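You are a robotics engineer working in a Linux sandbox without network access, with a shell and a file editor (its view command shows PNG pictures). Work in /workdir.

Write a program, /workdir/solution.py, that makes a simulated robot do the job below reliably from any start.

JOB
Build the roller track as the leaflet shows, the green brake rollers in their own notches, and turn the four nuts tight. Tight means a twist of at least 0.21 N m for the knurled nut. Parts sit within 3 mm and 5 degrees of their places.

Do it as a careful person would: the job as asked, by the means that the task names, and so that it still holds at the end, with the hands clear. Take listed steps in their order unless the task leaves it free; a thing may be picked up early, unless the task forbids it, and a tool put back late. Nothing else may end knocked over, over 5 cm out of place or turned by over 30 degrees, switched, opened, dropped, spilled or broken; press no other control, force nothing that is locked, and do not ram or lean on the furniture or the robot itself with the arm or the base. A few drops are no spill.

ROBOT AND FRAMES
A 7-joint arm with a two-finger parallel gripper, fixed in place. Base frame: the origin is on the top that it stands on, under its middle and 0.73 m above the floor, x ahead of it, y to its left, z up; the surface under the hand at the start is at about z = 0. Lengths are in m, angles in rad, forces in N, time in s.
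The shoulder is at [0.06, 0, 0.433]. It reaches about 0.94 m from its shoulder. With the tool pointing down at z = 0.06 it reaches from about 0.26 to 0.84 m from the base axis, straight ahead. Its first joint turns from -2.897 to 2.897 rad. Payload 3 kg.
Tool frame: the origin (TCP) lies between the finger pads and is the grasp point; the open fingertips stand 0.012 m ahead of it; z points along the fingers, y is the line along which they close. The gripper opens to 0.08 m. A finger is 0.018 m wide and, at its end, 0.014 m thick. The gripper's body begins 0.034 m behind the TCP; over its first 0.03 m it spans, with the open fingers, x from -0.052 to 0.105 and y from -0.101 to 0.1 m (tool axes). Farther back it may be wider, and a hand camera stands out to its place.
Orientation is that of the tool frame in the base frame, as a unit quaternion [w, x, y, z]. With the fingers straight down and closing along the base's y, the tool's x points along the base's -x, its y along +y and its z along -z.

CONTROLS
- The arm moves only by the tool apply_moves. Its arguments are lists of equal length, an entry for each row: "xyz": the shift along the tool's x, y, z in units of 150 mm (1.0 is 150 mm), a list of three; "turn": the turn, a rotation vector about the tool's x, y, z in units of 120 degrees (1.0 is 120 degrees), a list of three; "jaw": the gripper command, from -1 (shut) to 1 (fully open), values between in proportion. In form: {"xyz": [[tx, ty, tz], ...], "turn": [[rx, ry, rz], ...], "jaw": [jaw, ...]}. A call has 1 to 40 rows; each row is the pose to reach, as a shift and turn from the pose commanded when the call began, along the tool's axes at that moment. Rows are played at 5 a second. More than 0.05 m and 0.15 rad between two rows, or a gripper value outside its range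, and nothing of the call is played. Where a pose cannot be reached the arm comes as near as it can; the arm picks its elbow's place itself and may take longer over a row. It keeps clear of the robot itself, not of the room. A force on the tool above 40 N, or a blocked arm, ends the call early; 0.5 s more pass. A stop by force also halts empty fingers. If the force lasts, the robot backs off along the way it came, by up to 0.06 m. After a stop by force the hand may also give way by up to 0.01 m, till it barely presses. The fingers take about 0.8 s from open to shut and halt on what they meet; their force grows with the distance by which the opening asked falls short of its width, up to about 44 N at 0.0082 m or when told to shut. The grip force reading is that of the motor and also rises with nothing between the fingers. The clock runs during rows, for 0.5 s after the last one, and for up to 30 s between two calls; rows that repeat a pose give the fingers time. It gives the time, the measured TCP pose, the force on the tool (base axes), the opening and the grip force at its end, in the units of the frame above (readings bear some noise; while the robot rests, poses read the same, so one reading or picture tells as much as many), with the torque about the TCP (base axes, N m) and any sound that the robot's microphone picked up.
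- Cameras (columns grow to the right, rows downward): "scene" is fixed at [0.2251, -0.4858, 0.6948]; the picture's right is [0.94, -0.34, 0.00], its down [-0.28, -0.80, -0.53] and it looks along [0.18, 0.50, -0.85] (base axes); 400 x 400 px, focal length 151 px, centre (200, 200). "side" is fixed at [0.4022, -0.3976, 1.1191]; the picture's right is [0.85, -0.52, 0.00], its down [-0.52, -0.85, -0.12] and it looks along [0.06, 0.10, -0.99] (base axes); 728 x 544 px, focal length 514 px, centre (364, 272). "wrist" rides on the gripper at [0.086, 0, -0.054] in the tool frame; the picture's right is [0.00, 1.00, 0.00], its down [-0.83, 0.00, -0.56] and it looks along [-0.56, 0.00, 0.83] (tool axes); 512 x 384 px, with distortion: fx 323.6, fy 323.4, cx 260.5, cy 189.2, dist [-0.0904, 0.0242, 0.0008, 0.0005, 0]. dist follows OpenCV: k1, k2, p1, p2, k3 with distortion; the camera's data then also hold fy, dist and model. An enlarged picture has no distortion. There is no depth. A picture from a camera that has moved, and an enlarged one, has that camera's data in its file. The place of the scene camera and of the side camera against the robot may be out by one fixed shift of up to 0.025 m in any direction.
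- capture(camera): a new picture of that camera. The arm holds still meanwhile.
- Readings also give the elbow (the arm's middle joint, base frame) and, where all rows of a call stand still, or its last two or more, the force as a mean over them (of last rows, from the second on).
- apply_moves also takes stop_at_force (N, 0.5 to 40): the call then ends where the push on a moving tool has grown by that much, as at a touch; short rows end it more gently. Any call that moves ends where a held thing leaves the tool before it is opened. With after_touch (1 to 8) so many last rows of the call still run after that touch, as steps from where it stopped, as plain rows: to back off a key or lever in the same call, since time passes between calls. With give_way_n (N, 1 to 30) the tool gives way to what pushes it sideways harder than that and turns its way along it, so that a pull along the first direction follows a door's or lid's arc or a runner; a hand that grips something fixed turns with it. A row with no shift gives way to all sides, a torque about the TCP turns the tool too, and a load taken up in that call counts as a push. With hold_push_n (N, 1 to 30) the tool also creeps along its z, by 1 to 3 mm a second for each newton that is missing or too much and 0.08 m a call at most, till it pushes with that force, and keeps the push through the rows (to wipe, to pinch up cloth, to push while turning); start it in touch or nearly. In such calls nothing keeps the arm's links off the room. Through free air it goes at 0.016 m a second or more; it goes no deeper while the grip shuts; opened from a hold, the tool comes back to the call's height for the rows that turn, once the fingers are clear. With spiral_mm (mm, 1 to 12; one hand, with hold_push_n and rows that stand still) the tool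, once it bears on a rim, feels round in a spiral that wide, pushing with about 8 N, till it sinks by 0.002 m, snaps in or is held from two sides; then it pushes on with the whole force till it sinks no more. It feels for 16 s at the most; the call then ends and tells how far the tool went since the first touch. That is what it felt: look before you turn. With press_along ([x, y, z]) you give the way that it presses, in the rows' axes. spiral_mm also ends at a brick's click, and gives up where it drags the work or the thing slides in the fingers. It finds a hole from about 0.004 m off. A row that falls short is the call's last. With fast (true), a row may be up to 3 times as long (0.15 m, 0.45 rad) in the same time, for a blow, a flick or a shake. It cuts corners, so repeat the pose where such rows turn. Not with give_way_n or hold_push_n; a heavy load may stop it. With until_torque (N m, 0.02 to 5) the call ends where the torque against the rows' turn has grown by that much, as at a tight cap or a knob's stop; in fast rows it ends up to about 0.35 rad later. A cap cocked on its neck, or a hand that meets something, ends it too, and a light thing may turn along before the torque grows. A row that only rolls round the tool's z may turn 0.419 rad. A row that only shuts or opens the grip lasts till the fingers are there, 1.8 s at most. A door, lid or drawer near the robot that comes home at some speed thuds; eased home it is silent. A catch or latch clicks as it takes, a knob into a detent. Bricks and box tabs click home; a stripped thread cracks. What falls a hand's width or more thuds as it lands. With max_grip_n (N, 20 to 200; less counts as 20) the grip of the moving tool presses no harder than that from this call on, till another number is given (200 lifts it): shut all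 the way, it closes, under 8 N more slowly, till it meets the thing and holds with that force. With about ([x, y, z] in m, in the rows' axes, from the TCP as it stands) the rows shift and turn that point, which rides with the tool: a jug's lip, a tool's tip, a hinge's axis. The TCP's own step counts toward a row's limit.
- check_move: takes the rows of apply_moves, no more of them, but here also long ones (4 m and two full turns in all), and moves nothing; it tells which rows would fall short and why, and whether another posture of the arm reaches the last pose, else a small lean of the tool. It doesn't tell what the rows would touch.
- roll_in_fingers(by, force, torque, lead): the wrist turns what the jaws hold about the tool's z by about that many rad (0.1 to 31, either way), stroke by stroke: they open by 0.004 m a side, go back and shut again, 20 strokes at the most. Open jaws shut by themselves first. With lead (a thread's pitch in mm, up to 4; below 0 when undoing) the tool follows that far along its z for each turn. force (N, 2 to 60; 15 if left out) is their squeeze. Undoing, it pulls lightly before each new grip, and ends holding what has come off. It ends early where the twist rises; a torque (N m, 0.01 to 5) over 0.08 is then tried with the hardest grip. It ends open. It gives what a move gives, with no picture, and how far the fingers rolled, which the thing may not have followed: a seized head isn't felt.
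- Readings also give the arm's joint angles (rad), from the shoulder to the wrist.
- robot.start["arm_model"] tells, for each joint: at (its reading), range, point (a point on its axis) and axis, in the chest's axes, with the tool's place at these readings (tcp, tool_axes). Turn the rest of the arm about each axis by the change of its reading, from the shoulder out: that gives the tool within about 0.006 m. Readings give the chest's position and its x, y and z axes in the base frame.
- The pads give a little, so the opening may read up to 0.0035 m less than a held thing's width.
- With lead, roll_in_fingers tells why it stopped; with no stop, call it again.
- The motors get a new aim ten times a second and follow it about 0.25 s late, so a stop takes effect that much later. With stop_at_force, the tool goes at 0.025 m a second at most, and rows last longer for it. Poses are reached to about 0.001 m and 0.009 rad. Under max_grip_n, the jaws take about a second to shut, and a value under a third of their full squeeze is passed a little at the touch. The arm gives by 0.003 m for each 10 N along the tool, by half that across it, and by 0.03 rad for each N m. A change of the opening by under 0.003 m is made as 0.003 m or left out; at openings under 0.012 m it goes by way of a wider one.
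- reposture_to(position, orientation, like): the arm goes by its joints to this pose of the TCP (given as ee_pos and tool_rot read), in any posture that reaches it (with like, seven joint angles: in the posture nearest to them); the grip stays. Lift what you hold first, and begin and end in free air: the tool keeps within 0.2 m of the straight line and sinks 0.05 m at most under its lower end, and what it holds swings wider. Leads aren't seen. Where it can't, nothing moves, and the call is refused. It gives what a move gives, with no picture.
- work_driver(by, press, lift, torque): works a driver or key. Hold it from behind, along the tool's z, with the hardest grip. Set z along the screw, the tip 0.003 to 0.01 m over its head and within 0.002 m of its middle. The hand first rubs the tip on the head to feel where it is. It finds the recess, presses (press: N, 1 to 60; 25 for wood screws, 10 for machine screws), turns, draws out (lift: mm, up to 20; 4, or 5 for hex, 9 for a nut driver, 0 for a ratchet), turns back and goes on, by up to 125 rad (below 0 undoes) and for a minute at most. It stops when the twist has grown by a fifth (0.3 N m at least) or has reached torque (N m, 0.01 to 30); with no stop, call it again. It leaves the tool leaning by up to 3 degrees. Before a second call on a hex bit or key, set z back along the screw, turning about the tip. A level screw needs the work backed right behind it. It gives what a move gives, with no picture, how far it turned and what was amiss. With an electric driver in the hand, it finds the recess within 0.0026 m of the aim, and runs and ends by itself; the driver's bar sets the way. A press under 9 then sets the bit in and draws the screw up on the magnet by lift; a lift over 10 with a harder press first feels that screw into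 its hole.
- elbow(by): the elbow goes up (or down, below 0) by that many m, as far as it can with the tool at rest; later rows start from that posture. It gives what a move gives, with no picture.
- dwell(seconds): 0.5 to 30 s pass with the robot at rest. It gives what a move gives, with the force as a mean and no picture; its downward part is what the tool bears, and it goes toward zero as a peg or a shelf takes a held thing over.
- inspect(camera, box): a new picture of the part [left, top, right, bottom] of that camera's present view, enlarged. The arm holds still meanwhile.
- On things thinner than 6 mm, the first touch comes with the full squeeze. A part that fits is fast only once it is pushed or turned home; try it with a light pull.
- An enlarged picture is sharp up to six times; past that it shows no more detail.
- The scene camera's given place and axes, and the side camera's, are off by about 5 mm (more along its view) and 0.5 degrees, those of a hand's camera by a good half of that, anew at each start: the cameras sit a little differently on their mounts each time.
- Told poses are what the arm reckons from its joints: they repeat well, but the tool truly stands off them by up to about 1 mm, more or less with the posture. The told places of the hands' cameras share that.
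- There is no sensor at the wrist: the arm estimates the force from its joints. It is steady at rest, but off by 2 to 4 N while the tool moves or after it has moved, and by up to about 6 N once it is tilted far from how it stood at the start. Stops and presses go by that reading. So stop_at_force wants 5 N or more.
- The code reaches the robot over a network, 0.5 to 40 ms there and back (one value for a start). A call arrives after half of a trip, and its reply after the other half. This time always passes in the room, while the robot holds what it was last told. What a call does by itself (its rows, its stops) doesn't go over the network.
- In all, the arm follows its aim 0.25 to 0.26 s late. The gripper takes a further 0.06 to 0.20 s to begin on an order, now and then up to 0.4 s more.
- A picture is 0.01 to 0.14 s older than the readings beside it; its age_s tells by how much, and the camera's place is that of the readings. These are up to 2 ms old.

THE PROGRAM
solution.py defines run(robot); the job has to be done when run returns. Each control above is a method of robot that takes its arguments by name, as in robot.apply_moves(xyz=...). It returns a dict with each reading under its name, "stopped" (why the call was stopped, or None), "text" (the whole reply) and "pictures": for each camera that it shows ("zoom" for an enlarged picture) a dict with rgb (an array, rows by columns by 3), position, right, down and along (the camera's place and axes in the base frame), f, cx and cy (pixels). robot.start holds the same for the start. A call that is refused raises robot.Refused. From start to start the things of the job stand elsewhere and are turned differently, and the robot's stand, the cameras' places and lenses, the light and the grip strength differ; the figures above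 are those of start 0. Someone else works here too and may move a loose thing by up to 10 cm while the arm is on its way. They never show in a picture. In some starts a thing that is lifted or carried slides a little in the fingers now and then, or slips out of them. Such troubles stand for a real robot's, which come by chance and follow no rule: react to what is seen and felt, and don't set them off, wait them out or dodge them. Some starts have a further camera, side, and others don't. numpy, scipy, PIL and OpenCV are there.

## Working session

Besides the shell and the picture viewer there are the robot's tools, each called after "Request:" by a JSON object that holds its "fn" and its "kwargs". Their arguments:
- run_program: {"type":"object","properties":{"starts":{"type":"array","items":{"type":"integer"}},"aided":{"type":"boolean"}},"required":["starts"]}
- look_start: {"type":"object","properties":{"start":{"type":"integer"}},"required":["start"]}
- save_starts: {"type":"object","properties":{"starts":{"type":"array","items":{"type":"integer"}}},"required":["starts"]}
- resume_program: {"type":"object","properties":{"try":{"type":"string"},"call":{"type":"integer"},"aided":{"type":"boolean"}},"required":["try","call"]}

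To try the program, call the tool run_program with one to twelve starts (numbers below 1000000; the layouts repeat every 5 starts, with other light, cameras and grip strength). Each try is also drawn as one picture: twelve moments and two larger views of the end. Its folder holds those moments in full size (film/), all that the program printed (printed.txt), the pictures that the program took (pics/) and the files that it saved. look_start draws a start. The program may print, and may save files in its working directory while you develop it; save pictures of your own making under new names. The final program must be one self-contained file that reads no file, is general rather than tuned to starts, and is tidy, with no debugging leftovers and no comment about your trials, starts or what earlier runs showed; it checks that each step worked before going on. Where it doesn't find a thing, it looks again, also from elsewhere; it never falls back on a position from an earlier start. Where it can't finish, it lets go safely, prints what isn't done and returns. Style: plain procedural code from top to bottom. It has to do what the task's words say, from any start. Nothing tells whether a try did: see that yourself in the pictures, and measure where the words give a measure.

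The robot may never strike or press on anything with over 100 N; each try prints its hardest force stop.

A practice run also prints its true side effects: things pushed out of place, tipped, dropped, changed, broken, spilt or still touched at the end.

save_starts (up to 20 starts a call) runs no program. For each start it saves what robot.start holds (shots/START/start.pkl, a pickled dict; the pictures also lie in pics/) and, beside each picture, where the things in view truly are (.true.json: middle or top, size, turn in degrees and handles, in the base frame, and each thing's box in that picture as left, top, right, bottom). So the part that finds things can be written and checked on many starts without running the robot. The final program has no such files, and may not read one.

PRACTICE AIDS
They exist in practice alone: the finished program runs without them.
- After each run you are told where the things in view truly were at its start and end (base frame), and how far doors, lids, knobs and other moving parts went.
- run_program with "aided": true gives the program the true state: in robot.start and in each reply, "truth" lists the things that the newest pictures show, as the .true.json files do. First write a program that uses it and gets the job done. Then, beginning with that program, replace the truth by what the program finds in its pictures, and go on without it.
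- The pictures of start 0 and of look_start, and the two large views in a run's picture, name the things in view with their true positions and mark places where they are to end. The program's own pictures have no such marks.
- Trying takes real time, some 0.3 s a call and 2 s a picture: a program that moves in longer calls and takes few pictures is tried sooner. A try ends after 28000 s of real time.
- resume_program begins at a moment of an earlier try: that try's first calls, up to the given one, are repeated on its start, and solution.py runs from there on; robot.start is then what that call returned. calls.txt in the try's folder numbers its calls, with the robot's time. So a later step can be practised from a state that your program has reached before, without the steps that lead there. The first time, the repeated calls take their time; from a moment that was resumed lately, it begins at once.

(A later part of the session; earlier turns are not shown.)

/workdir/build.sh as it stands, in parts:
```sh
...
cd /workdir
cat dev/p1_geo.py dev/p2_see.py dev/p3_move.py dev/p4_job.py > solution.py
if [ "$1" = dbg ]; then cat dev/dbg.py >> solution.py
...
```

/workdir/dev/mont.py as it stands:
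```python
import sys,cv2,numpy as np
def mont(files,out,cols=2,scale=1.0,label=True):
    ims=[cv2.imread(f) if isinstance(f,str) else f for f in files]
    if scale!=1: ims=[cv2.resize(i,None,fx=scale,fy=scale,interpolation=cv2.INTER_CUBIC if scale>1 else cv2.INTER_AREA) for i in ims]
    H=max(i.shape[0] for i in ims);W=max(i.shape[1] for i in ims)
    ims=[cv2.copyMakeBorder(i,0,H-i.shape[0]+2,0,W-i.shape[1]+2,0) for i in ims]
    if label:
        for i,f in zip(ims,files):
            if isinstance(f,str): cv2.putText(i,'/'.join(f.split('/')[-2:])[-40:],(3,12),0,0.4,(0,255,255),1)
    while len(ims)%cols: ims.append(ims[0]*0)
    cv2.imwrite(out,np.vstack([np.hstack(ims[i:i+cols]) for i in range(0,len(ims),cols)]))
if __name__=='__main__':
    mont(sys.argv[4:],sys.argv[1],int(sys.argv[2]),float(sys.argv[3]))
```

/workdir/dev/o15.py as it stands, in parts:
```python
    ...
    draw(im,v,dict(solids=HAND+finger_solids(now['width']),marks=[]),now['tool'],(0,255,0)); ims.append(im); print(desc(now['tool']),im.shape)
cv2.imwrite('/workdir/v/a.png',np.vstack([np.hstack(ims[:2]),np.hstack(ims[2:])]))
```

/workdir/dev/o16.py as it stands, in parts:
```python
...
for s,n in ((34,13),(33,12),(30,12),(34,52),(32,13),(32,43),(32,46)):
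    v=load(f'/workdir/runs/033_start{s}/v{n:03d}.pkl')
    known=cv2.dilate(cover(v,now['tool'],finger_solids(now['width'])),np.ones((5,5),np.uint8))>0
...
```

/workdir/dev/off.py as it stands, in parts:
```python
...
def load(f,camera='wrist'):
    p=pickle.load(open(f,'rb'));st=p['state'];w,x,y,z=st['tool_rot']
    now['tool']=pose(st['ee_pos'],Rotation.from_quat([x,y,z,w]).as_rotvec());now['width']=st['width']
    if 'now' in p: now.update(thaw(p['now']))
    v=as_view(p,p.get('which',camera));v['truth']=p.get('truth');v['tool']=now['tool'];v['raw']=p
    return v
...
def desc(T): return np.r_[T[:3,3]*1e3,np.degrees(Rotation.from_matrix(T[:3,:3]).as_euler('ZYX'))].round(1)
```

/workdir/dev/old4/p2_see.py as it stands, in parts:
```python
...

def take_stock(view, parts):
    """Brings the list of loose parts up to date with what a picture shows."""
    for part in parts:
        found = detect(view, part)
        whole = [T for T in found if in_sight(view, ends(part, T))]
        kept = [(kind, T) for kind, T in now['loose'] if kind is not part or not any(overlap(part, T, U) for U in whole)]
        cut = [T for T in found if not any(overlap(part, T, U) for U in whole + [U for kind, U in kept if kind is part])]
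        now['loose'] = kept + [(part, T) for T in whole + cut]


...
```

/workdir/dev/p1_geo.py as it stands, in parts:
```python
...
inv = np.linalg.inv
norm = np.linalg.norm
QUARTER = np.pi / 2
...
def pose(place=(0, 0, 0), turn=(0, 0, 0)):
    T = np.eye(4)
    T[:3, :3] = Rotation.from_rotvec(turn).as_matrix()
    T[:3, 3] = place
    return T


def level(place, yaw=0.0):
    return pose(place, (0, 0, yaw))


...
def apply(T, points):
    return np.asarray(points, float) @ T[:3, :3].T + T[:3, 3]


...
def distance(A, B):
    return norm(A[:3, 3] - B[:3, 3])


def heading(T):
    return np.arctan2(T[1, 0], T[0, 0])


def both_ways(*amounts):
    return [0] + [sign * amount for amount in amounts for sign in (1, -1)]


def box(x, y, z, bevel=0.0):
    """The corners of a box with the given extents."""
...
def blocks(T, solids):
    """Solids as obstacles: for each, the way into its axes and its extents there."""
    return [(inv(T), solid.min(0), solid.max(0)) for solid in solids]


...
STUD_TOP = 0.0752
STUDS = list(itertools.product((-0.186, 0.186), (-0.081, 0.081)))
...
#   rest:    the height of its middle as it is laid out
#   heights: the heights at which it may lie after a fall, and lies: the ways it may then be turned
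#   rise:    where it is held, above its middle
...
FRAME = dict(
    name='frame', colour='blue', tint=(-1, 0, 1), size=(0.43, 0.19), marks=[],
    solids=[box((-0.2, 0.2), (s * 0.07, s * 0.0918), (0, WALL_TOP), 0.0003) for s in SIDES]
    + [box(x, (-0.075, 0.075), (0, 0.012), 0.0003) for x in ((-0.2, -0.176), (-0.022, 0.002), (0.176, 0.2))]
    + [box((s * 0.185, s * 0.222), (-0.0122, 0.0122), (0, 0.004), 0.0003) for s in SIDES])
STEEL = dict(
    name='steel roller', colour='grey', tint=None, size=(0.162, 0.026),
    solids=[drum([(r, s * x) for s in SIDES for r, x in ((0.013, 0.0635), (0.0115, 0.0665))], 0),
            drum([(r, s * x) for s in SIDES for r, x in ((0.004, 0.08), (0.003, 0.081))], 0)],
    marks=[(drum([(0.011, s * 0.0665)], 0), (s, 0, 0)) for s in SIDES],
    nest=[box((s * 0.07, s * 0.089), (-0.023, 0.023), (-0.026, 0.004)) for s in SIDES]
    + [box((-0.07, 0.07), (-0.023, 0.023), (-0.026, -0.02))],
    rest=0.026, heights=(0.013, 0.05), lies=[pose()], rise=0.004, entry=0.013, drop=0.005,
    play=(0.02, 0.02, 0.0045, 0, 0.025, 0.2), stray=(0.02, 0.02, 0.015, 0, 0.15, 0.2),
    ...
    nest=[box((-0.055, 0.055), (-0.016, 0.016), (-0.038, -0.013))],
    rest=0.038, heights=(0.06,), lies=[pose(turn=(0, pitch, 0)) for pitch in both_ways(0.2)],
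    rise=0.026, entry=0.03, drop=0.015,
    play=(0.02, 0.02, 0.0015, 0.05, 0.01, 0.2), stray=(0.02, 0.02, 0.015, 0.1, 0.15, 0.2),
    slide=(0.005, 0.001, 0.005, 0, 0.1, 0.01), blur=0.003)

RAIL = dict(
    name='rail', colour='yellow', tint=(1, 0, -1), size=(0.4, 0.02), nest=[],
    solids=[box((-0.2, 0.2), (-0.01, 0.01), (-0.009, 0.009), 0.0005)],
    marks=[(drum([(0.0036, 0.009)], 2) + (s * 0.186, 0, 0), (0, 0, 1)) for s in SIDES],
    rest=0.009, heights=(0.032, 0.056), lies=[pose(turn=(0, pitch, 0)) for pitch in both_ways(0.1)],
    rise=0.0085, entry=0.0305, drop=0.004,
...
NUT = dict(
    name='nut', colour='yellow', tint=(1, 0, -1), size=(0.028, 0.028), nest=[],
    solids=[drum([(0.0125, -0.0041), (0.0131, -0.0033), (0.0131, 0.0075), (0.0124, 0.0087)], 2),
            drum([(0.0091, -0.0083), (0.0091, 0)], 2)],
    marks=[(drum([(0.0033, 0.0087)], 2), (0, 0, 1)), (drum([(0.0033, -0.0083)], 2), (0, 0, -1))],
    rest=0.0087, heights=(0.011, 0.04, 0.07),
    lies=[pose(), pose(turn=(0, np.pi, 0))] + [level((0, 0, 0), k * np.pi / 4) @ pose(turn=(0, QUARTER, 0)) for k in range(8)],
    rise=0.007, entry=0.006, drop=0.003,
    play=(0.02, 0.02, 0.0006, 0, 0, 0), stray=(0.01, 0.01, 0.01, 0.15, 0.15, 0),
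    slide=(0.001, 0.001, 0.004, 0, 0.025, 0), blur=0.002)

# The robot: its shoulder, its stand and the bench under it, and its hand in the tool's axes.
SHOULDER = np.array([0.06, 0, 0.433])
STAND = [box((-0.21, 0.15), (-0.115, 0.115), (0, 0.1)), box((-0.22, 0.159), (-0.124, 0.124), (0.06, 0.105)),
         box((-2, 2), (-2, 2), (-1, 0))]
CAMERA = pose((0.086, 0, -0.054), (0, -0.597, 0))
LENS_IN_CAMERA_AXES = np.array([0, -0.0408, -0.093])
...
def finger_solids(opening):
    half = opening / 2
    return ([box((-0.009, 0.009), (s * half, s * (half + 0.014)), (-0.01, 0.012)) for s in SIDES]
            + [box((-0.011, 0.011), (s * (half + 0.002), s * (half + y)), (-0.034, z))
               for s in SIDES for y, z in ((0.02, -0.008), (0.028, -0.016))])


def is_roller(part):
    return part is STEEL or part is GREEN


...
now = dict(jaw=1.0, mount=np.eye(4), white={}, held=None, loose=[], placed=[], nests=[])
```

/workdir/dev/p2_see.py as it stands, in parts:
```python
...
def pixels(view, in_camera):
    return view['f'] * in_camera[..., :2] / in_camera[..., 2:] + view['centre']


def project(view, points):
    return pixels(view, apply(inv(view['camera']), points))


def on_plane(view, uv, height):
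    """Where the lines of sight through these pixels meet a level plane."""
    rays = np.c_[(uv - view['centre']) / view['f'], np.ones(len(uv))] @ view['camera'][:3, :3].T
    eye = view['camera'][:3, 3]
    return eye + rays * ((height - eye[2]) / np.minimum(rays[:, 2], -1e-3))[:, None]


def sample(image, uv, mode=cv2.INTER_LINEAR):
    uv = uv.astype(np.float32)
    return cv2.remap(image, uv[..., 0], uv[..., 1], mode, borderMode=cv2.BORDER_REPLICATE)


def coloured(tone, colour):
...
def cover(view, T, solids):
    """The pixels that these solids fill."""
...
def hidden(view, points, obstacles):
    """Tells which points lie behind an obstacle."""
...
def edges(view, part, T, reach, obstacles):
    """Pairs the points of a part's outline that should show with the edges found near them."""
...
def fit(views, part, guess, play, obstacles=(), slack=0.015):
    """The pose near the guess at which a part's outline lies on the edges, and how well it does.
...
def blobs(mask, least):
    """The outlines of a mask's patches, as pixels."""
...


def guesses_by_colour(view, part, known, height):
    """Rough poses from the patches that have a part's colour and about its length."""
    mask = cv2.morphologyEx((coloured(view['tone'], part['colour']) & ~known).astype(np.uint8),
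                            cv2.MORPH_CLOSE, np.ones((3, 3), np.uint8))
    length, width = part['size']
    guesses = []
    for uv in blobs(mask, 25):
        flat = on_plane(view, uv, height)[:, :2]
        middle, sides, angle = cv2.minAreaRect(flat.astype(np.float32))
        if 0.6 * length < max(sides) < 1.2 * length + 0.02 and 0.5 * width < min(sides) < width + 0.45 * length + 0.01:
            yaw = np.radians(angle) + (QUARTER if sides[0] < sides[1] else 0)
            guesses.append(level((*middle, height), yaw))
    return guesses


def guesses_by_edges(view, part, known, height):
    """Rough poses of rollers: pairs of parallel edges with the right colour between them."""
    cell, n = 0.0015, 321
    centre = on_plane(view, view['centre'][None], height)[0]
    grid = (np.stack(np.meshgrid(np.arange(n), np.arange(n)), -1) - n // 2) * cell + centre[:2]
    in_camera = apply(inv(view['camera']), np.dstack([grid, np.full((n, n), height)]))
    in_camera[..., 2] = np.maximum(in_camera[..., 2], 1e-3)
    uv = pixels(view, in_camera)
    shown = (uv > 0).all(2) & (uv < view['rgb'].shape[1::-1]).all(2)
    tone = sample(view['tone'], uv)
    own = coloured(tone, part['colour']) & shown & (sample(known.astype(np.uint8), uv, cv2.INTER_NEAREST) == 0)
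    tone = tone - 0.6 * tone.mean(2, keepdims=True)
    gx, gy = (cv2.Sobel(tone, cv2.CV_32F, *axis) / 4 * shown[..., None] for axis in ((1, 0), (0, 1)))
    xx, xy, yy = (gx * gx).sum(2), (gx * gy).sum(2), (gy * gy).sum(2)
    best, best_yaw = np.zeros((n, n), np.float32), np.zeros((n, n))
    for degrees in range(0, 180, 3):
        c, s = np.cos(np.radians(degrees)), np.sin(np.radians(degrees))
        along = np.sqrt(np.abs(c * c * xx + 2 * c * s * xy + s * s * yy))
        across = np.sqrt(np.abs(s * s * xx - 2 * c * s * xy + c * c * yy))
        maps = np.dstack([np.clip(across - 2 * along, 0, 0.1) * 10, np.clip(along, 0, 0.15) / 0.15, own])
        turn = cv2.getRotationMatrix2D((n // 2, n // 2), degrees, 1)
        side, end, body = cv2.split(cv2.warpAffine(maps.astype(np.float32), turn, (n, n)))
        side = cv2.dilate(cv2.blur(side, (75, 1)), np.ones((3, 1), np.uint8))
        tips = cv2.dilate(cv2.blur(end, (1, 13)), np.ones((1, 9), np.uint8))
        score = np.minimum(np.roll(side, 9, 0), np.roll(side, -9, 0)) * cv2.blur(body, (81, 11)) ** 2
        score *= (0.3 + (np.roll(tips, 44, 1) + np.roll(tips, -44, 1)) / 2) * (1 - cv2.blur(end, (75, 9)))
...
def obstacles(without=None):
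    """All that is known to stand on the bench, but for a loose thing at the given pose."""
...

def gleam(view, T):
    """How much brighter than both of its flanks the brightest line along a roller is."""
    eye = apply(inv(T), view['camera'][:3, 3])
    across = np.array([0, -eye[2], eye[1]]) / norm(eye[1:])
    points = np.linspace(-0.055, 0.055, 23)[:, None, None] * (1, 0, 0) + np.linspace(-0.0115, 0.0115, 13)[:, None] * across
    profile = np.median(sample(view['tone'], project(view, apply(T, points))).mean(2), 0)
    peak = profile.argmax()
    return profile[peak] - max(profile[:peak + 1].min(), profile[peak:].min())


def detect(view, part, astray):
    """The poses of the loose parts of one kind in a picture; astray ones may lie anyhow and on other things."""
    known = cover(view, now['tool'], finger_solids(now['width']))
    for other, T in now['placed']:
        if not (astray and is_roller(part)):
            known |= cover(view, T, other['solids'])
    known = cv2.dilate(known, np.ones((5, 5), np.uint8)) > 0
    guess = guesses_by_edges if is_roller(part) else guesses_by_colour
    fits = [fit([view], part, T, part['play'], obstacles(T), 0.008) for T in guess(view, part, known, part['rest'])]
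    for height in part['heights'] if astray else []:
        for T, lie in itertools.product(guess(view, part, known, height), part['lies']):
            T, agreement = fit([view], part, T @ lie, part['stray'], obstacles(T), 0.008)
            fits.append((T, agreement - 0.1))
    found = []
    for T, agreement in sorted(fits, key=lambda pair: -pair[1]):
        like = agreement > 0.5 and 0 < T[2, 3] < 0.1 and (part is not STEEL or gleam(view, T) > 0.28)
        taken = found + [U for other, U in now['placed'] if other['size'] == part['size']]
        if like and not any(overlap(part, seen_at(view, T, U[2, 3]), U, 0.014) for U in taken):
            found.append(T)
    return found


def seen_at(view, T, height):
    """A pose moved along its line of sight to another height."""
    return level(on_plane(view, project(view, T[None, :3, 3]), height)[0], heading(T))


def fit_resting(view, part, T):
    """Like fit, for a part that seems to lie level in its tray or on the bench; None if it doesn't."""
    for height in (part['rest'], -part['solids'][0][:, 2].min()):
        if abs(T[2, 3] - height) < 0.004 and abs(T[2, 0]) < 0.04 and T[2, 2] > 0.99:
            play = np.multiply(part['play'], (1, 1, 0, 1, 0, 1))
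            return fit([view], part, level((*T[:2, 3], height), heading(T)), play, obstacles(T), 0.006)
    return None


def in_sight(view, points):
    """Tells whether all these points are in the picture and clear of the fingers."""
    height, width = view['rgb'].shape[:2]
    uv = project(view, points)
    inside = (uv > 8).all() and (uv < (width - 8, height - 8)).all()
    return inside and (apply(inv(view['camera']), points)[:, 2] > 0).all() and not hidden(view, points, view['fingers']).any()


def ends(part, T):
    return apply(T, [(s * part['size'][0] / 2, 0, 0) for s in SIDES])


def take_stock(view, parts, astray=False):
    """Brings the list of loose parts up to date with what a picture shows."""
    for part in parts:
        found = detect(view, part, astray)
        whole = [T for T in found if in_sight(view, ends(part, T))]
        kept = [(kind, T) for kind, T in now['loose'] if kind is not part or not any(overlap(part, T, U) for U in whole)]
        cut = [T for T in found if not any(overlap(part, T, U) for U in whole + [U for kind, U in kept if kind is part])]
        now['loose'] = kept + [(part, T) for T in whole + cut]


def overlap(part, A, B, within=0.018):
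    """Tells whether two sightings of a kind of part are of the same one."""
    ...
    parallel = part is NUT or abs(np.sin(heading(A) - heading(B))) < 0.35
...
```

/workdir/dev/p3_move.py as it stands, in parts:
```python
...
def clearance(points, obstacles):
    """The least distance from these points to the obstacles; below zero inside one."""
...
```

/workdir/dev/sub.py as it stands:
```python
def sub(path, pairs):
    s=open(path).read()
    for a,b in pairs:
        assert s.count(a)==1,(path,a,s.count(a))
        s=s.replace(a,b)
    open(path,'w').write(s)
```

```bash
cd /workdir/dev; cat > o19.py <<'E'
from off import *
R,M=pickle.load(open('o18.pkl','rb'))
for lo,hi in ((0,.27),(.27,1)):
    P=[r for r in R if r['true'] is not None and lo<r['d']<hi and r['sight']]
    print('true',lo,hi,len(P))
    print(' agree',np.percentile([r['a'] for r in P],[0,2,5,10,25,50,90]))
    print(' gleam',np.percentile([r['gl'] for r in P],[0,2,5,10,25,50,90]))
    print(' shown',np.percentile([r['n']/r['n0'] for r in P],[0,2,5,10,25,50,90]))
    print(' guess dy',np.percentile([(r['g']-r['true'])[1,3]*1e3 for r in P],[0,10,50,90,100]))
    print(' fit dy',np.percentile([(r['T']-r['true'])[1,3]*1e3 for r in P],[0,10,50,90,100]))
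    for r in sorted(P,key=lambda r:r['a'])[:10]: print('   ',r['f'][-20:],desc(r['T'])[:5],round(r['a'],2),round(r['gl'],2))
N=[r for r in R if r['true'] is None]
print('false',len(N))
for r in sorted(N,key=lambda r:-r['a'])[:40]: print('   ',r['f'][-20:],desc(r['T'])[:5],round(r['a'],2),round(r['gl'],2),r['n'],r['n0'],r['k'])
E
python3 o19.py
```

```text
true 0 0.27 97
 agree [0.6044 0.6087 0.6508 0.6827 0.807  0.871  0.9572]
 gleam [0.2334 0.2576 0.2708 0.3148 0.3709 0.438  0.5643]
 shown [0.6168 0.6639 0.6867 0.7002 0.7327 0.7623 0.8536]
 guess dy [-4.83   -3.5119 -2.4085 -1.2764  0.0115]
 fit dy [-1.683  -1.0824 -0.2273  1.0831  2.5353]
    030_start24/v017.pkl [ 737.6 -208.    23.    90.1   -0.2] 0.6 0.34
    030_start28/v013.pkl [ 736.4 -207.4   22.8   89.7   -0.7] 0.61 0.43
    030_start21/v018.pkl [ 736.3 -207.3   21.8   89.7   -0.2] 0.61 0.41
    030_start22/v014.pkl [ 736.6 -206.8   22.7   89.5   -1.1] 0.63 0.26
    033_start33/v021.pkl [ 213.1 -206.8   24.1   90.5   -0.8] 0.64 0.47
    033_start32/v014.pkl [ 736.7 -207.    23.8   89.6   -1.2] 0.65 0.4
    030_start23/v013.pkl [ 737.  -207.5   23.3   89.7   -0.8] 0.65 0.35
    033_start34/v034.pkl [  74.8 -209.4   25.6   90.3   -0. ] 0.66 0.33
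    033_start36/v016.pkl [ 736.4 -205.5   21.1   89.8   -0.3] 0.67 0.24
    033_start35/v023.pkl [ 120.7 -208.4   25.6   89.9   -0.2] 0.68 0.33
true 0.27 1 41
 agree [0.5002 0.5556 0.592  0.6079 0.6573 0.716  0.8808]
 gleam [0.2849 0.3007 0.3475 0.3881 0.4536 0.54   0.7767]
 shown [0.7101 0.7303 0.8305 0.8814 1.     1.     1.    ]
 guess dy [-6.0182 -5.603  -3.3926  1.9473  3.5992]
 fit dy [-4.3499 -1.0585  0.39    1.7051  2.8168]
    033_start29/v012.pkl [  73.1 -212.3   27.7   89.    -0.2] 0.5 0.45
    033_start35/v013.pkl [  73.5 -210.5   27.4   89.6   -0.1] 0.57 0.43
    030_start25/v010.pkl [ 782.2 -208.8   25.8   89.4   -0.3] 0.59 0.72
    030_start25/v012.pkl [  72.7 -207.7   26.9   89.5   -0. ] 0.6 0.51
    033_start29/v012.pkl [ 213.2 -207.    25.9   89.9   -0.5] 0.61 0.3
    033_start35/v013.pkl [ 213.9 -206.3   24.9   90.3   -0.2] 0.63 0.28
    030_start27/v013.pkl [  72.7 -209.1   26.7   89.9   -0.2] 0.64 0.52
    030_start21/v011.pkl [ 782.6 -208.1   25.6   89.3   -0.2] 0.65 0.86
    033_start29/v012.pkl [ 166.9 -206.4   25.6   89.8   -0.6] 0.65 0.35
    030_start24/v012.pkl [  72.3 -209.8   26.6   89.8   -0.2] 0.65 0.47
false 940
    030_start23/v033.pkl [ 304.8 -214.1   26.2   90.1    0. ] 1.0 0.0 20 110 4
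    030_start24/v035.pkl [ 305.4 -215.5   26.1   90.1    0. ] 1.0 0.0 21 109 3
    030_start24/v045.pkl [ 303.2 -213.    26.3   89.8   -0. ] 1.0 0.0 21 72 1
    030_start26/v034.pkl [ 305.  -213.    26.2   90.     0. ] 1.0 0.0 22 110 4
    033_start30/v041.pkl [ 303.6 -210.5   26.3   89.9   -0. ] 1.0 0.0 20 68 5
    033_start31/v032.pkl [ 304.4 -212.2   26.1   89.9   -0. ] 1.0 0.0 22 111 4
    033_start31/v040.pkl [ 302.8 -212.8   26.3   90.    -0. ] 1.0 0.0 21 64 2
    033_start32/v032.pkl [128.4  11.3  26.1  89.9  -0.1] 1.0 0.0 20 65 5
    033_start33/v021.pkl [ 305.  -215.4   26.2   89.8   -0. ] 1.0 0.0 21 108 6
    033_start34/v034.pkl [ 305.  -212.5   26.1   89.9   -0. ] 1.0 0.0 21 109 3
    033_start35/v035.pkl [ 305.4 -212.2   26.2   89.9   -0. ] 1.0 0.0 21 110 4
    033_start35/v043.pkl [ 304.3 -210.6   26.3   89.8   -0. ] 1.0 0.0 19 67 3
    030_start21/v042.pkl [ 303.7 -224.7   25.5   89.6    0. ] 0.96 0.0 25 67 1
    033_start33/v023.pkl [ 305.1 -215.3   26.2   89.8   -0. ] 0.95 0.0 21 108 7
    033_start36/v051.pkl [ 303.2 -209.9   26.3   90.1    0. ] 0.95 0.0 21 79 2
    033_start36/v021.pkl [357.5 -47.5  25.7  73.3   0. ] 0.94 0.02 17 74 5
    030_start27/v042.pkl [ 304.3 -229.2   25.3   90.1    0.1] 0.92 0.0 26 54 1
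    033_start36/v010.pkl [407.3 -93.8  25.9 175.1  -0. ] 0.9 0.0 20 44 0
    033_start32/v012.pkl [ 263.9 -203.5   27.5   89.9   -0. ] 0.89 0.07 36 47 1
    033_start29/v041.pkl [ 303.4 -222.7   25.7   89.7    0. ] 0.88 0.0 25 71 2
    033_start31/v010.pkl [369.8 -91.2  26.3 175.   -0. ] 0.88 0.0 25 46 0
    033_start32/v043.pkl [479.8 -82.7  25.9 175.3  -0.1] 0.88 0.39 31 71 0
    033_start34/v049.pkl [ 611.1 -217.1   25.7   90.     0. ] 0.88 0.33 24 55 1
    033_start32/v045.pkl [567.2 -89.   25.3 175.5  -0. ] 0.87 0.33 30 69 5
    033_start32/v049.pkl [ 680.3 -204.3   24.1   90.4   -0.1] 0.87 0.2 54 63 0
    030_start22/v012.pkl [ 266.1 -206.3   27.4   90.    -0. ] 0.86 0.07 36 46 1
    030_start22/v046.pkl [ 304.  -199.9   25.7   89.6    0.4] 0.86 0.0 29 84 2
    033_start32/v043.pkl [554.4 -89.   26.2  -4.3   0.1] 0.86 0.33 35 71 3
    033_start30/v011.pkl [ 684.9 -204.7   27.3   90.2    0. ] 0.85 0.08 34 47 6
    030_start26/v012.pkl [373.9 -91.6  26.3 175.4  -0.1] 0.85 0.0 27 46 1
    033_start33/v043.pkl [ 303.2 -238.7   26.8   89.6   -0.1] 0.85 0.0 27 55 5
    033_start32/v045.pkl [485.2 -81.3  24.8 174.8   0. ] 0.85 0.37 33 70 0
    030_start28/v033.pkl [ 304.6 -224.7   26.2   89.8   -0. ] 0.81 0.0 28 113 7
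    033_start32/v045.pkl [ 683.2 -203.    20.4   90.    -0.1] 0.81 0.17 72 114 1
    030_start26/v012.pkl [545.9 -96.6  25.8  -2.7   0. ] 0.79 0.0 25 45 3
    033_start36/v010.pkl [540.2 -96.   26.1  -4.5   0. ] 0.79 0.0 24 45 4
    033_start36/v042.pkl [ 268.5 -197.9   25.1   89.9    0.1] 0.78 0.16 44 51 9
    033_start32/v053.pkl [ 303.3 -232.6   26.3   89.9    0.1] 0.78 0.0 28 57 3
    033_start32/v043.pkl [ 683.9 -202.9   19.7   90.3   -0. ] 0.77 0.17 66 94 1
    030_start25/v043.pkl [ 302.5 -240.9   26.    89.3    0.2] 0.77 0.0 28 55 2
```

```bash
cd /workdir/dev; cat > o19.py <<'E'
from off import *
R,M=pickle.load(open('o18.pkl','rb'))
def feats(r):
    v=load(r['f']);T=r['T']
    ax=apply(T,np.linspace(-.06,.06,13)[:,None]*(1,0,0))
    ob=obstacles(T)
    return hidden(v,ax,ob+v['fingers']).mean(),clearance(ax,ob)
P=[r for r in R if r['true'] is not None and r['sight']]
F=np.array([feats(r) for r in P]);print(np.percentile(F[:,0],[50,90,98,100]),np.percentile(F[:,1],[0,2,10,50]))
N=[r for r in R if r['true'] is None and r['gl']>.18 and r['a']>.42]
for r in sorted(N,key=lambda r:-r['a'])[:50]: print('   ',r['f'][-20:],desc(r['T'])[:5],round(r['a'],2),round(r['gl'],2),r['n'],r['n0'],r['k'],np.round(feats(r),3))
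E
python3 o19.py
```

```text
[0.     0.     0.     0.0769] [-0.0013  0.0029  0.0068  0.0096]
    033_start32/v043.pkl [479.8 -82.7  25.9 175.3  -0.1] 0.88 0.39 31 71 0 [0.    0.026]
    033_start34/v049.pkl [ 611.1 -217.1   25.7   90.     0. ] 0.88 0.33 24 55 1 [ 0.077 -0.002]
    033_start32/v045.pkl [567.2 -89.   25.3 175.5  -0. ] 0.87 0.33 30 69 5 [0.615 0.009]
    033_start32/v049.pkl [ 680.3 -204.3   24.1   90.4   -0.1] 0.87 0.2 54 63 0 [0.   0.01]
    033_start32/v043.pkl [554.4 -89.   26.2  -4.3   0.1] 0.86 0.33 35 71 3 [0.462 0.02 ]
    033_start32/v045.pkl [485.2 -81.3  24.8 174.8   0. ] 0.85 0.37 33 70 0 [0.    0.006]
    030_start21/v013.pkl [  71.1 -207.    25.9   93.5   -0.2] 0.68 0.44 67 67 9 [0.    0.174]
    033_start32/v049.pkl [ 486.  -222.5   25.4   87.4    0.1] 0.62 0.41 60 64 4 [ 0.077 -0.007]
    033_start36/v038.pkl [  66.8 -210.3   25.4   98.4    0.5] 0.59 0.24 47 69 11 [0.077 0.003]
    033_start29/v029.pkl [ 113.4 -209.1   28.3   92.9    0.5] 0.59 0.39 73 97 10 [0.    0.009]
    033_start36/v042.pkl [ 680.3 -204.8   24.9   90.4    0. ] 0.59 0.19 52 56 1 [0.    0.011]
    033_start36/v021.pkl [336.2 -35.4  24.5  75.1   0.7] 0.56 0.21 35 72 7 [0.077 0.019]
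    033_start32/v036.pkl [ 206.5 -220.4   23.4   85.5    1.5] 0.55 0.23 81 98 0 [ 0.077 -0.002]
    030_start21/v013.pkl [ 220.9 -206.1   26.4   91.9   -0.2] 0.54 0.32 68 68 7 [0.    0.038]
    033_start32/v051.pkl [ 487.1 -218.    24.7   85.1    0.1] 0.54 0.38 40 47 1 [ 0.077 -0.002]
    030_start27/v013.pkl [ 220.5 -207.2   27.    92.5   -0.3] 0.51 0.33 68 68 6 [0.   0.04]
    030_start28/v021.pkl [ 221.5 -211.    29.2   90.2    0. ] 0.5 0.2 96 117 10 [0.    0.007]
    033_start36/v042.pkl [511.7 -46.4  26.   82.8  -0. ] 0.49 0.45 41 80 6 [0.077 0.007]
    033_start36/v042.pkl [489.7 -44.5  25.4  87.4   0. ] 0.49 0.2 40 78 11 [0.077 0.008]
    033_start35/v035.pkl [ 203.7 -119.7   24.   177.7    0.2] 0.48 0.2 42 73 5 [ 0.769 -0.001]
    033_start30/v033.pkl [ 203.7 -120.    24.7  178.1    0.2] 0.47 0.21 41 72 5 [ 0.769 -0.002]
    033_start32/v036.pkl [352.4 -78.5  25.9 177.2  -0. ] 0.45 0.34 31 73 1 [0.    0.032]
    033_start32/v047.pkl [641.1 -18.4  25.6  95.9  -0.1] 0.44 0.19 45 75 7 [0.    0.004]
    033_start32/v045.pkl [ 480.4 -227.2   26.3   79.     0. ] 0.44 0.31 24 93 4 [ 1.    -0.011]
    033_start36/v010.pkl [544.9 -66.7  25.4 175.5  -0. ] 0.44 0.19 45 45 1 [0.    0.041]
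    033_start32/v043.pkl [ 480.4 -231.7   28.9   77.6   -0.3] 0.43 0.32 79 100 6 [ 0.231 -0.007]
```

```bash
cd /workdir; mkdir -p dev/old5; cp dev/p?_*.py dev/old5/
cd dev; python3 - <<'E'
from sub import sub
sub('p1_geo.py',[
("""def both_ways(""","""def between(a, b):
    \"\"\"The pose midway between two points, with its x toward the second.\"\"\"
    x, y, z = b - a
    return level((a + b) / 2, np.arctan2(y, x)) @ pose(turn=(0, -np.arctan2(z, np.hypot(x, y)), 0))


def both_ways("""),
("#   heights: the heights at which it may lie after a fall, and lies: the ways it may then be turned",
 "#   heights: the heights at which its ends may lie after a fall, and lies: the ways it may then be turned"),
("rest=0.026, heights=(0.013, 0.05), lies=[pose()],","rest=0.026, heights=(0.012, 0.036, 0.06), lies=[pose()],"),
("rest=0.038, heights=(0.06,), lies=[pose(turn=(0, pitch, 0)) for pitch in both_ways(0.2)],",
 "rest=0.038, heights=(0.01, 0.035, 0.06), lies=[pose(turn=(roll, 0, 0)) for roll in both_ways(0.5, 1, QUARTER)],"),
("stray=(0.02, 0.02, 0.015, 0.1, 0.15, 0.2),\n    slide=(0.005, 0.001","stray=(0.02, 0.02, 0.015, 0.25, 0.15, 0.2),\n    slide=(0.005, 0.001"),
("rest=0.009, heights=(0.032, 0.056), lies=[pose(turn=(0, pitch, 0)) for pitch in both_ways(0.1)],",
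 "rest=0.009, heights=(0.009, 0.032, 0.056, 0.08, 0.105), lies=[pose()],"),
("rest=0.0087, heights=(0.011, 0.04, 0.07),\n    lies=[pose(), pose(turn=(0, np.pi, 0))] + [level((0, 0, 0), k * np.pi / 4) @ pose(turn=(0, QUARTER, 0)) for k in range(8)],",
 "rest=0.0087, heights=(0.011, 0.033, 0.055),\n    lies=[pose(), pose(turn=(0, np.pi, 0))]\n    + [level((0, 0, 0), k * np.pi / 4) @ pose(turn=(0, QUARTER, 0)) for k in range(8)],"),
("stray=(0.01, 0.01, 0.01, 0.15, 0.15, 0)","stray=(0.01, 0.01, 0.01, 0.25, 0.25, 0)"),
("""# The robot: its shoulder, its stand and the bench under it, and its hand in the tool's axes.
SHOULDER = np.array([0.06, 0, 0.433])
STAND = [box((-0.21, 0.15), (-0.115, 0.115), (0, 0.1)), box((-0.22, 0.159), (-0.124, 0.124), (0.06, 0.105)),
         box((-2, 2), (-2, 2), (-1, 0))]
""","""# The robot: its shoulder, its stand and the bench under it, and its hand in the tool's axes.
SHOULDER = np.array([0.06, 0, 0.433])
STAND = [box((-0.21, 0.15), (-0.115, 0.115), (0, 0.1)), box((-0.22, 0.159), (-0.124, 0.124), (0.06, 0.105)),
         box((-2, 2), (-2, 2), (-1, 0))]
"""),
])
s=open('p2_see.py').read()
a=s.index('def guesses_by_colour'); b=s.index('def fit_resting')
new='''def guesses_by_colour(view, part, known, height):
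    """The ends of the patches that have a part's colour and about its size; a rail may show in pieces."""
    mask = cv2.morphologyEx((coloured(view['tone'], part['colour']) & ~known).astype(np.uint8),
                            cv2.MORPH_CLOSE, np.ones((3, 3), np.uint8))
    length, width = part['size']
    patches = [on_plane(view, uv, height) for uv in sorted(blobs(mask, 25), key=len, reverse=True)]
    guesses = []
    while patches:
        patch = patches.pop(0)
        middle, sides, angle = cv2.minAreaRect(patch[:, :2].astype(np.float32))
        T = level((*middle, height), np.radians(angle) + (QUARTER if sides[0] < sides[1] else 0))
        if part is RAIL and max(sides) > 0.08:
            in_line = [(np.abs(apply(inv(T), other)[:, :2]) < (length, 0.03)).all() for other in patches]
            patch = np.vstack([patch, *itertools.compress(patches, in_line)])
            patches = [other for other, joined in zip(patches, in_line) if not joined]
        along = apply(inv(T), patch)[:, 0]
        if 0.5 * length < np.ptp(along) < 1.4 * length + 0.015 and 0.5 * width < min(sides) < 0.5 * length + 0.03:
            guesses.append(apply(T, [(along.min(), 0, 0), (along.max(), 0, 0)]))
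    return guesses


def guesses_by_edges(view, part, known, height):
    """The ends of what may be rollers: pairs of parallel edges with the right colour between them."""
    cell, n = 0.0015, 321
    centre = on_plane(view, view['centre'][None], height)[0]
    grid = (np.stack(np.meshgrid(np.arange(n), np.arange(n)), -1) - n // 2) * cell + centre[:2]
    in_camera = apply(inv(view['camera']), np.dstack([grid, np.full((n, n), height)]))
    in_camera[..., 2] = np.maximum(in_camera[..., 2], 1e-3)
    uv = pixels(view, in_camera)
    shown = (uv > 0).all(2) & (uv < view['rgb'].shape[1::-1]).all(2)
    tone = sample(view['tone'], uv)
    own = coloured(tone, part['colour']) & shown & (sample(known.astype(np.uint8), uv, cv2.INTER_NEAREST) == 0)
    tone = tone - 0.6 * tone.mean(2, keepdims=True)
    gx, gy = (cv2.Sobel(tone, cv2.CV_32F, *axis) / 4 * shown[..., None] for axis in ((1, 0), (0, 1)))
    xx, xy, yy = (gx * gx).sum(2), (gx * gy).sum(2), (gy * gy).sum(2)
    best, best_yaw = np.zeros((n, n), np.float32), np.zeros((n, n))
    for degrees in range(0, 180, 3):
        c, s = np.cos(np.radians(degrees)), np.sin(np.radians(degrees))
        along = np.sqrt(np.abs(c * c * xx + 2 * c * s * xy + s * s * yy))
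        across = np.sqrt(np.abs(s * s * xx - 2 * c * s * xy + c * c * yy))
        maps = np.dstack([np.clip(across - 2 * along, 0, 0.1) * 10, np.clip(along, 0, 0.15) / 0.15, own])
        turn = cv2.getRotationMatrix2D((n // 2, n // 2), degrees, 1)
        side, end, body = cv2.split(cv2.warpAffine(maps.astype(np.float32), turn, (n, n)))
        side = cv2.dilate(cv2.blur(side, (75, 1)), np.ones((3, 1), np.uint8))
        tips = cv2.dilate(cv2.blur(end, (1, 13)), np.ones((1, 9), np.uint8))
        score = np.minimum(np.roll(side, 9, 0), np.roll(side, -9, 0)) * cv2.blur(body, (81, 11)) ** 2
        score *= (0.3 + (np.roll(tips, 44, 1) + np.roll(tips, -44, 1)) / 2) * (1 - cv2.blur(end, (75, 9)))
        score = cv2.warpAffine(score, turn, (n, n), flags=cv2.WARP_INVERSE_MAP | cv2.INTER_LINEAR)
        best_yaw[score > best] = np.radians(degrees)
        best = np.maximum(best, score)
    guesses = []
    while best.max() > 0.08 and len(guesses) < 12:
        at = np.unravel_index(best.argmax(), best.shape)
        T = level((*grid[at], height), best_yaw[at])
        near = np.abs((grid - grid[at]) @ T[:2, :2])
        best[(near[..., 0] < 0.09) & (near[..., 1] < 0.014)] = 0
        eye = apply(inv(T), view['camera'][:3, 3])
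        parallax = 0.011 * eye[0] / norm(eye[1:])  # what shows of a roller is nearer than its axis
        guesses.append(ends(part, T @ pose((parallax, 0, 0))))
    return guesses


def guesses(view, part, height):
    """The ends of all that may be a part of this kind, but for what is in place already."""
    alike = [(kind, T) for kind, T in now['placed'] + now['loose'] if kind['colour'] == part['colour']]
    known = cover(view, now['tool'], finger_solids(now['width']))
    for kind, T in alike:
        if part is RAIL and now['astray'] or kind is not part:
            known |= cover(view, T, kind['solids'])
    known = cv2.dilate(known, np.ones((5, 5), np.uint8)) > 0
    found = (guesses_by_edges if is_roller(part) else guesses_by_colour)(view, part, known, height)
    return found


'''
open('tmp_new.txt','w').write(new)
E
```

```text
(no output)
```

```bash
cd /workdir/dev; rm tmp_new.txt; python3 - <<'E'
from off import *
out=[]
for s in (30,31,32,33,34):
    d=f'/workdir/runs/033_start{s}'
    v=load(d+'/v007.pkl')
    # top-down remap of the bench plane behind the frame
    xs=np.linspace(.15,.85,700);ys=np.linspace(.15,-.2,350)
    P=np.dstack([*np.meshgrid(xs,ys),np.zeros((350,700))])
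    uv=project(v,P)
    im=np.ascontiguousarray(sample(v['rgb'],uv)[...,::-1].astype(np.uint8))
    for y in (-.1,-.05,0,.05): cv2.line(im,(0,int((.15-y)*1000)),(700,int((.15-y)*1000)),(0,255,0),1);cv2.putText(im,str(y),(0,int((.15-y)*1000)),0,.4,(0,255,255))
    for x in (.2,.3,.4,.5,.6,.7,.8): cv2.putText(im,str(x),(int((x-.15)*1000),345),0,.4,(0,255,255))
    out.append(im)
mont(out,'/workdir/v/a.png',2,1)
E
```

```text
(no output)
```

View /workdir/v/a.png

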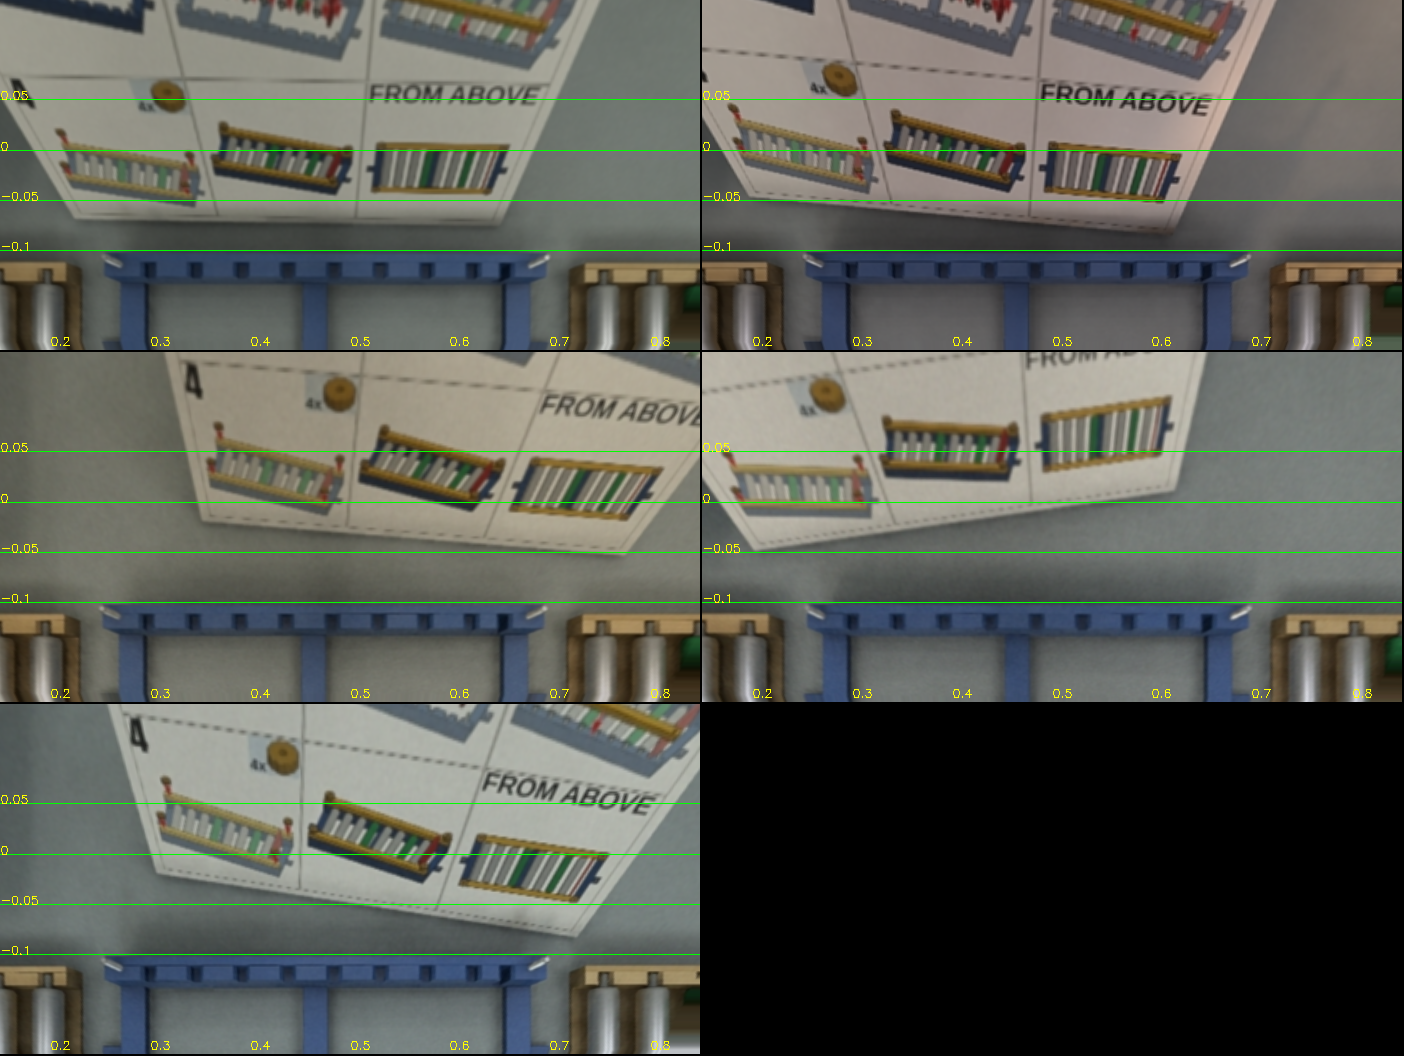

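```bash
cd /workdir/dev; python3 - <<'E'
from sub import sub
s=open('p2_see.py').read()
a=s.index('def guesses_by_colour'); b=s.index('def guesses_by_edges')
s=s[:a]+'''def guesses_by_colour(view, part, masked, height):
    """The ends of the patches that have a part's colour and about its size; a rail may show in pieces."""
    mask = cv2.morphologyEx((coloured(view['tone'], part['colour']) & ~masked).astype(np.uint8),
                            cv2.MORPH_CLOSE, np.ones((3, 3), np.uint8))
    length, width = part['size']
    patches = [on_plane(view, uv, height) for uv in sorted(blobs(mask, 25), key=len, reverse=True)]
    found = []
    while patches:
        patch = patches.pop(0)
        middle, sides, angle = cv2.minAreaRect(patch[:, :2].astype(np.float32))
        T = level((*middle, height), np.radians(angle) + (QUARTER if sides[0] < sides[1] else 0))
        if part is RAIL and max(sides) > 0.08:
            in_line = [(np.abs(apply(inv(T), other)[:, :2]) < (length - max(sides) / 2, 0.025)).all() for other in patches]
            patch = np.vstack([patch, *itertools.compress(patches, in_line)])
            patches = [other for other, joined in zip(patches, in_line) if not joined]
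        along = apply(inv(T), patch)[:, 0]
        if 0.5 * length < np.ptp(along) < 1.3 * length + 0.02 and 0.5 * width < min(sides) < width + 0.45 * length + 0.01:
            found.append(apply(T, [(along.min(), 0, 0), (along.max(), 0, 0)]))
    return found


'''+s[b:]
a=s.index('    guesses = []\n    while best.max()'); b=s.index('def gleam')
s=s[:a]+'''    found = []
    while best.max() > 0.1 and len(found) < 16:
        at = np.unravel_index(best.argmax(), best.shape)
        T = level((*grid[at], height), best_yaw[at])
        near = np.abs((grid - grid[at]) @ T[:2, :2])
        best[(near[..., 0] < 0.09) & (near[..., 1] < 0.014)] = 0
        eye = apply(inv(T), view['camera'][:3, 3])
        parallax = 0.011 * eye[0] / norm(eye[1:])  # the side that shows is nearer than the axis
        found.append(ends(part, T @ pose((parallax, 0, 0))))
    return found


def guesses(view, part, height, known):
    """The ends of all that may be a part of this kind at about this height, but for the known things."""
    masked = cover(view, now['tool'], finger_solids(now['width']))
    for kind, T in known:
        if kind['colour'] == part['colour'] and not is_roller(kind):
            masked |= cover(view, T, kind['solids'])
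    masked = cv2.dilate(masked, np.ones((5, 5), np.uint8)) > 0
    found = (guesses_by_edges if is_roller(part) else guesses_by_colour)(view, part, masked, height)
    return [guess for guess in found if not coincides(view, part, between(*guess), known, 0.008)]


def coincides(view, part, T, things, within):
    """Tells whether a part at this pose would show where one of these things of its shape does."""
    uv = project(view, ends(part, T))
    return any(kind['size'] == part['size'] and overlap(part, between(*on_plane(view, uv, U[2, 3])), U, within)
               for kind, U in things)


def lies(view, part, guess):
    """The poses, at any height and slant, in which a part would show where the guess does."""
    for heights in itertools.product(part['heights'], repeat=2):
        if np.ptp(heights) < 0.4 * part['size'][0]:
            T = between(*on_plane(view, project(view, guess), np.array(heights)))
            yield from (T @ lie for lie in part['lies'])


def bench():
    """Axes on the bench under the frame's middle: x along the frame, y toward the leaflet behind it."""
    return level((*now['frame'][:2, 3], 0), now['ahead'] - QUARTER)


def leaflet():
    """The room that is left to the leaflet, which leans back."""
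    return blocks(bench() @ pose((0, 0.125, 0), (-0.49, 0, 0)), [box((-0.33, 0.33), (0, 0.2), (0, 0.31))])


def obstacles(part=None, T=None):
    """All that is known to stand on the bench, but for this loose part."""
    things = now['placed'] + [(kind, U) for kind, U in now['loose'] if kind is not part or not overlap(part, T, U)]
    studs = [box((x - 0.004, x + 0.004), (y - 0.004, y + 0.004), (0, STUD_TOP)) for x, y in STUDS]
    found = blocks(now['frame'], FRAME['solids'] + studs) + leaflet()
    for kind, U in things:
        found += blocks(U, kind['solids'])
    for kind, U in now['nests'] + now['loose']:
        if at_rest(kind, U):
            found += blocks(level((*U[:2, 3], kind['rest']), heading(U)), kind['nest'])
    return found


def at_rest(part, T):
    """Tells whether a part lies level, at the height at which it was laid out."""
    return abs(T[2, 3] - part['rest']) < 0.005 and abs(T[2, 0]) < 0.04 and T[2, 2] > 0.99


'''+s[b:]
a=s.index('def detect('); b=s.index('def in_sight')
s=s[:a]+'''def believable(views, part, T):
    """Tells that a part at this pose is inside nothing else, that most of it shows, and that steel gleams."""
    around = obstacles(part, T)
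    core = apply(T, np.linspace(-0.37, 0.37, 9)[:, None] * (part['size'][0], 0, 0))
    if clearance(core, around) < -0.002 or not 0.001 < T[2, 3] < 0.1:
        return False
    if part is STEEL and max(gleam(view, T) for view in views) < 0.22:
        return False
    return any(len(edges(view, part, T, 3, around)[0]) > 0.55 * len(edges(dict(view, fingers=[]), part, T, 3, [])[0])
               for view in views)


def best_fits(views, part, starts, play, least, known):
    """Fits a part from all these starts; gives the different poses that agree well enough, the best first."""
    fits = [fit(views, part, T, play, obstacles(part, T), 0.008) for T in starts]
    found = []
    for T, agreement in sorted(fits, key=lambda pair: -pair[1]):
        taken = known + [(part, U) for U in found]
        if agreement > least and not all(coincides(view, part, T, taken, 0.014) for view in views):
            found += [T] if believable(views, part, T) else []
    return found


def detect(view, part):
    """The poses of the parts of a kind that lie as they were laid out."""
    starts = [between(*guess) for guess in guesses(view, part, part['rest'], now['placed'])]
    return best_fits([view], part, starts, part['play'], 0.5, now['placed'])


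def detect_astray(views, part, hint, within, least):
    """The poses of the parts of a kind, not known as yet, that lie anyhow near a hint."""
    known = now['placed'] + now['loose']
    starts = [T for view in views for guess in guesses(view, part, hint[2, 3], known)
              if distance(between(*guess), hint) < within for T in lies(view, part, guess)]
    return best_fits(views, part, starts, part['stray'], least, known)


'''+s[b:]
open('p2_see.py','w').write(s)
sub('p2_see.py',[
('def guesses_by_edges(view, part, known, height):\n    """Rough poses of rollers: pairs','def guesses_by_edges(view, part, masked, height):\n    """The ends of what may be rollers: pairs'),
("sample(known.astype(np.uint8), uv","sample(masked.astype(np.uint8), uv"),
('''def take_stock(view, parts, astray=False):''','''def take_stock(view, parts):'''),
("found = detect(view, part, astray)","found = detect(view, part)"),
("        now['loose'] = kept + [(part, T) for T in whole + cut]","        now['loose'] = kept + [(part, T) for T in whole + (cut if part is not NUT else [])]"),
])
E
grep -n "obstacles(" p4_job.py; grep -n "on_bench\|look_at" p4_job.py
```

```text
210:    goal, opening = handiest(robot, options, part['size'][1], obstacles(expected))
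215:                    or fit([first_view, view], part, expected, part['stray'], obstacles(expected), 0.006))
260:    goal = handiest(robot, resting_places(), NUT['size'][1], obstacles())[0] if held['part'] is NUT else None
290:    in_front = obstacles()[len(FRAME['solids']):] + blocks(now['tool'] @ held['pose'], held['part']['solids'])
338:    others = [block for block in obstacles() if part is not NUT or clearance(goal[None, :3, 3], [block]) > 0]
10:def on_bench(along, back, height=0.0):
20:def look_at(robot, target, away, yaw, tilt=0.0):
45:                views.append(look_at(robot, on_bench(along, 0, 0.03), away, now['ahead'] + turn, tilt))
59:        view = look_at(robot, on_bench(along, back, 0.12), away, now['ahead'] + turn)
70:        take_stock(look_at(robot, on_bench(along, back), away, now['ahead'], tilt), [STEEL, GREEN, STOP, RAIL, NUT])
98:    views += [(on_bench(along, back), away, now['ahead'], tilt) for along, back, away, tilt in NEAR_VIEWS + FAR_VIEWS]
100:        found = newly_seen(look_at(robot, *view), part, hint, astray=True)
456:    travel(robot, within_reach(hand(on_bench(0, -0.12, 0.25), now['ahead'])))
```

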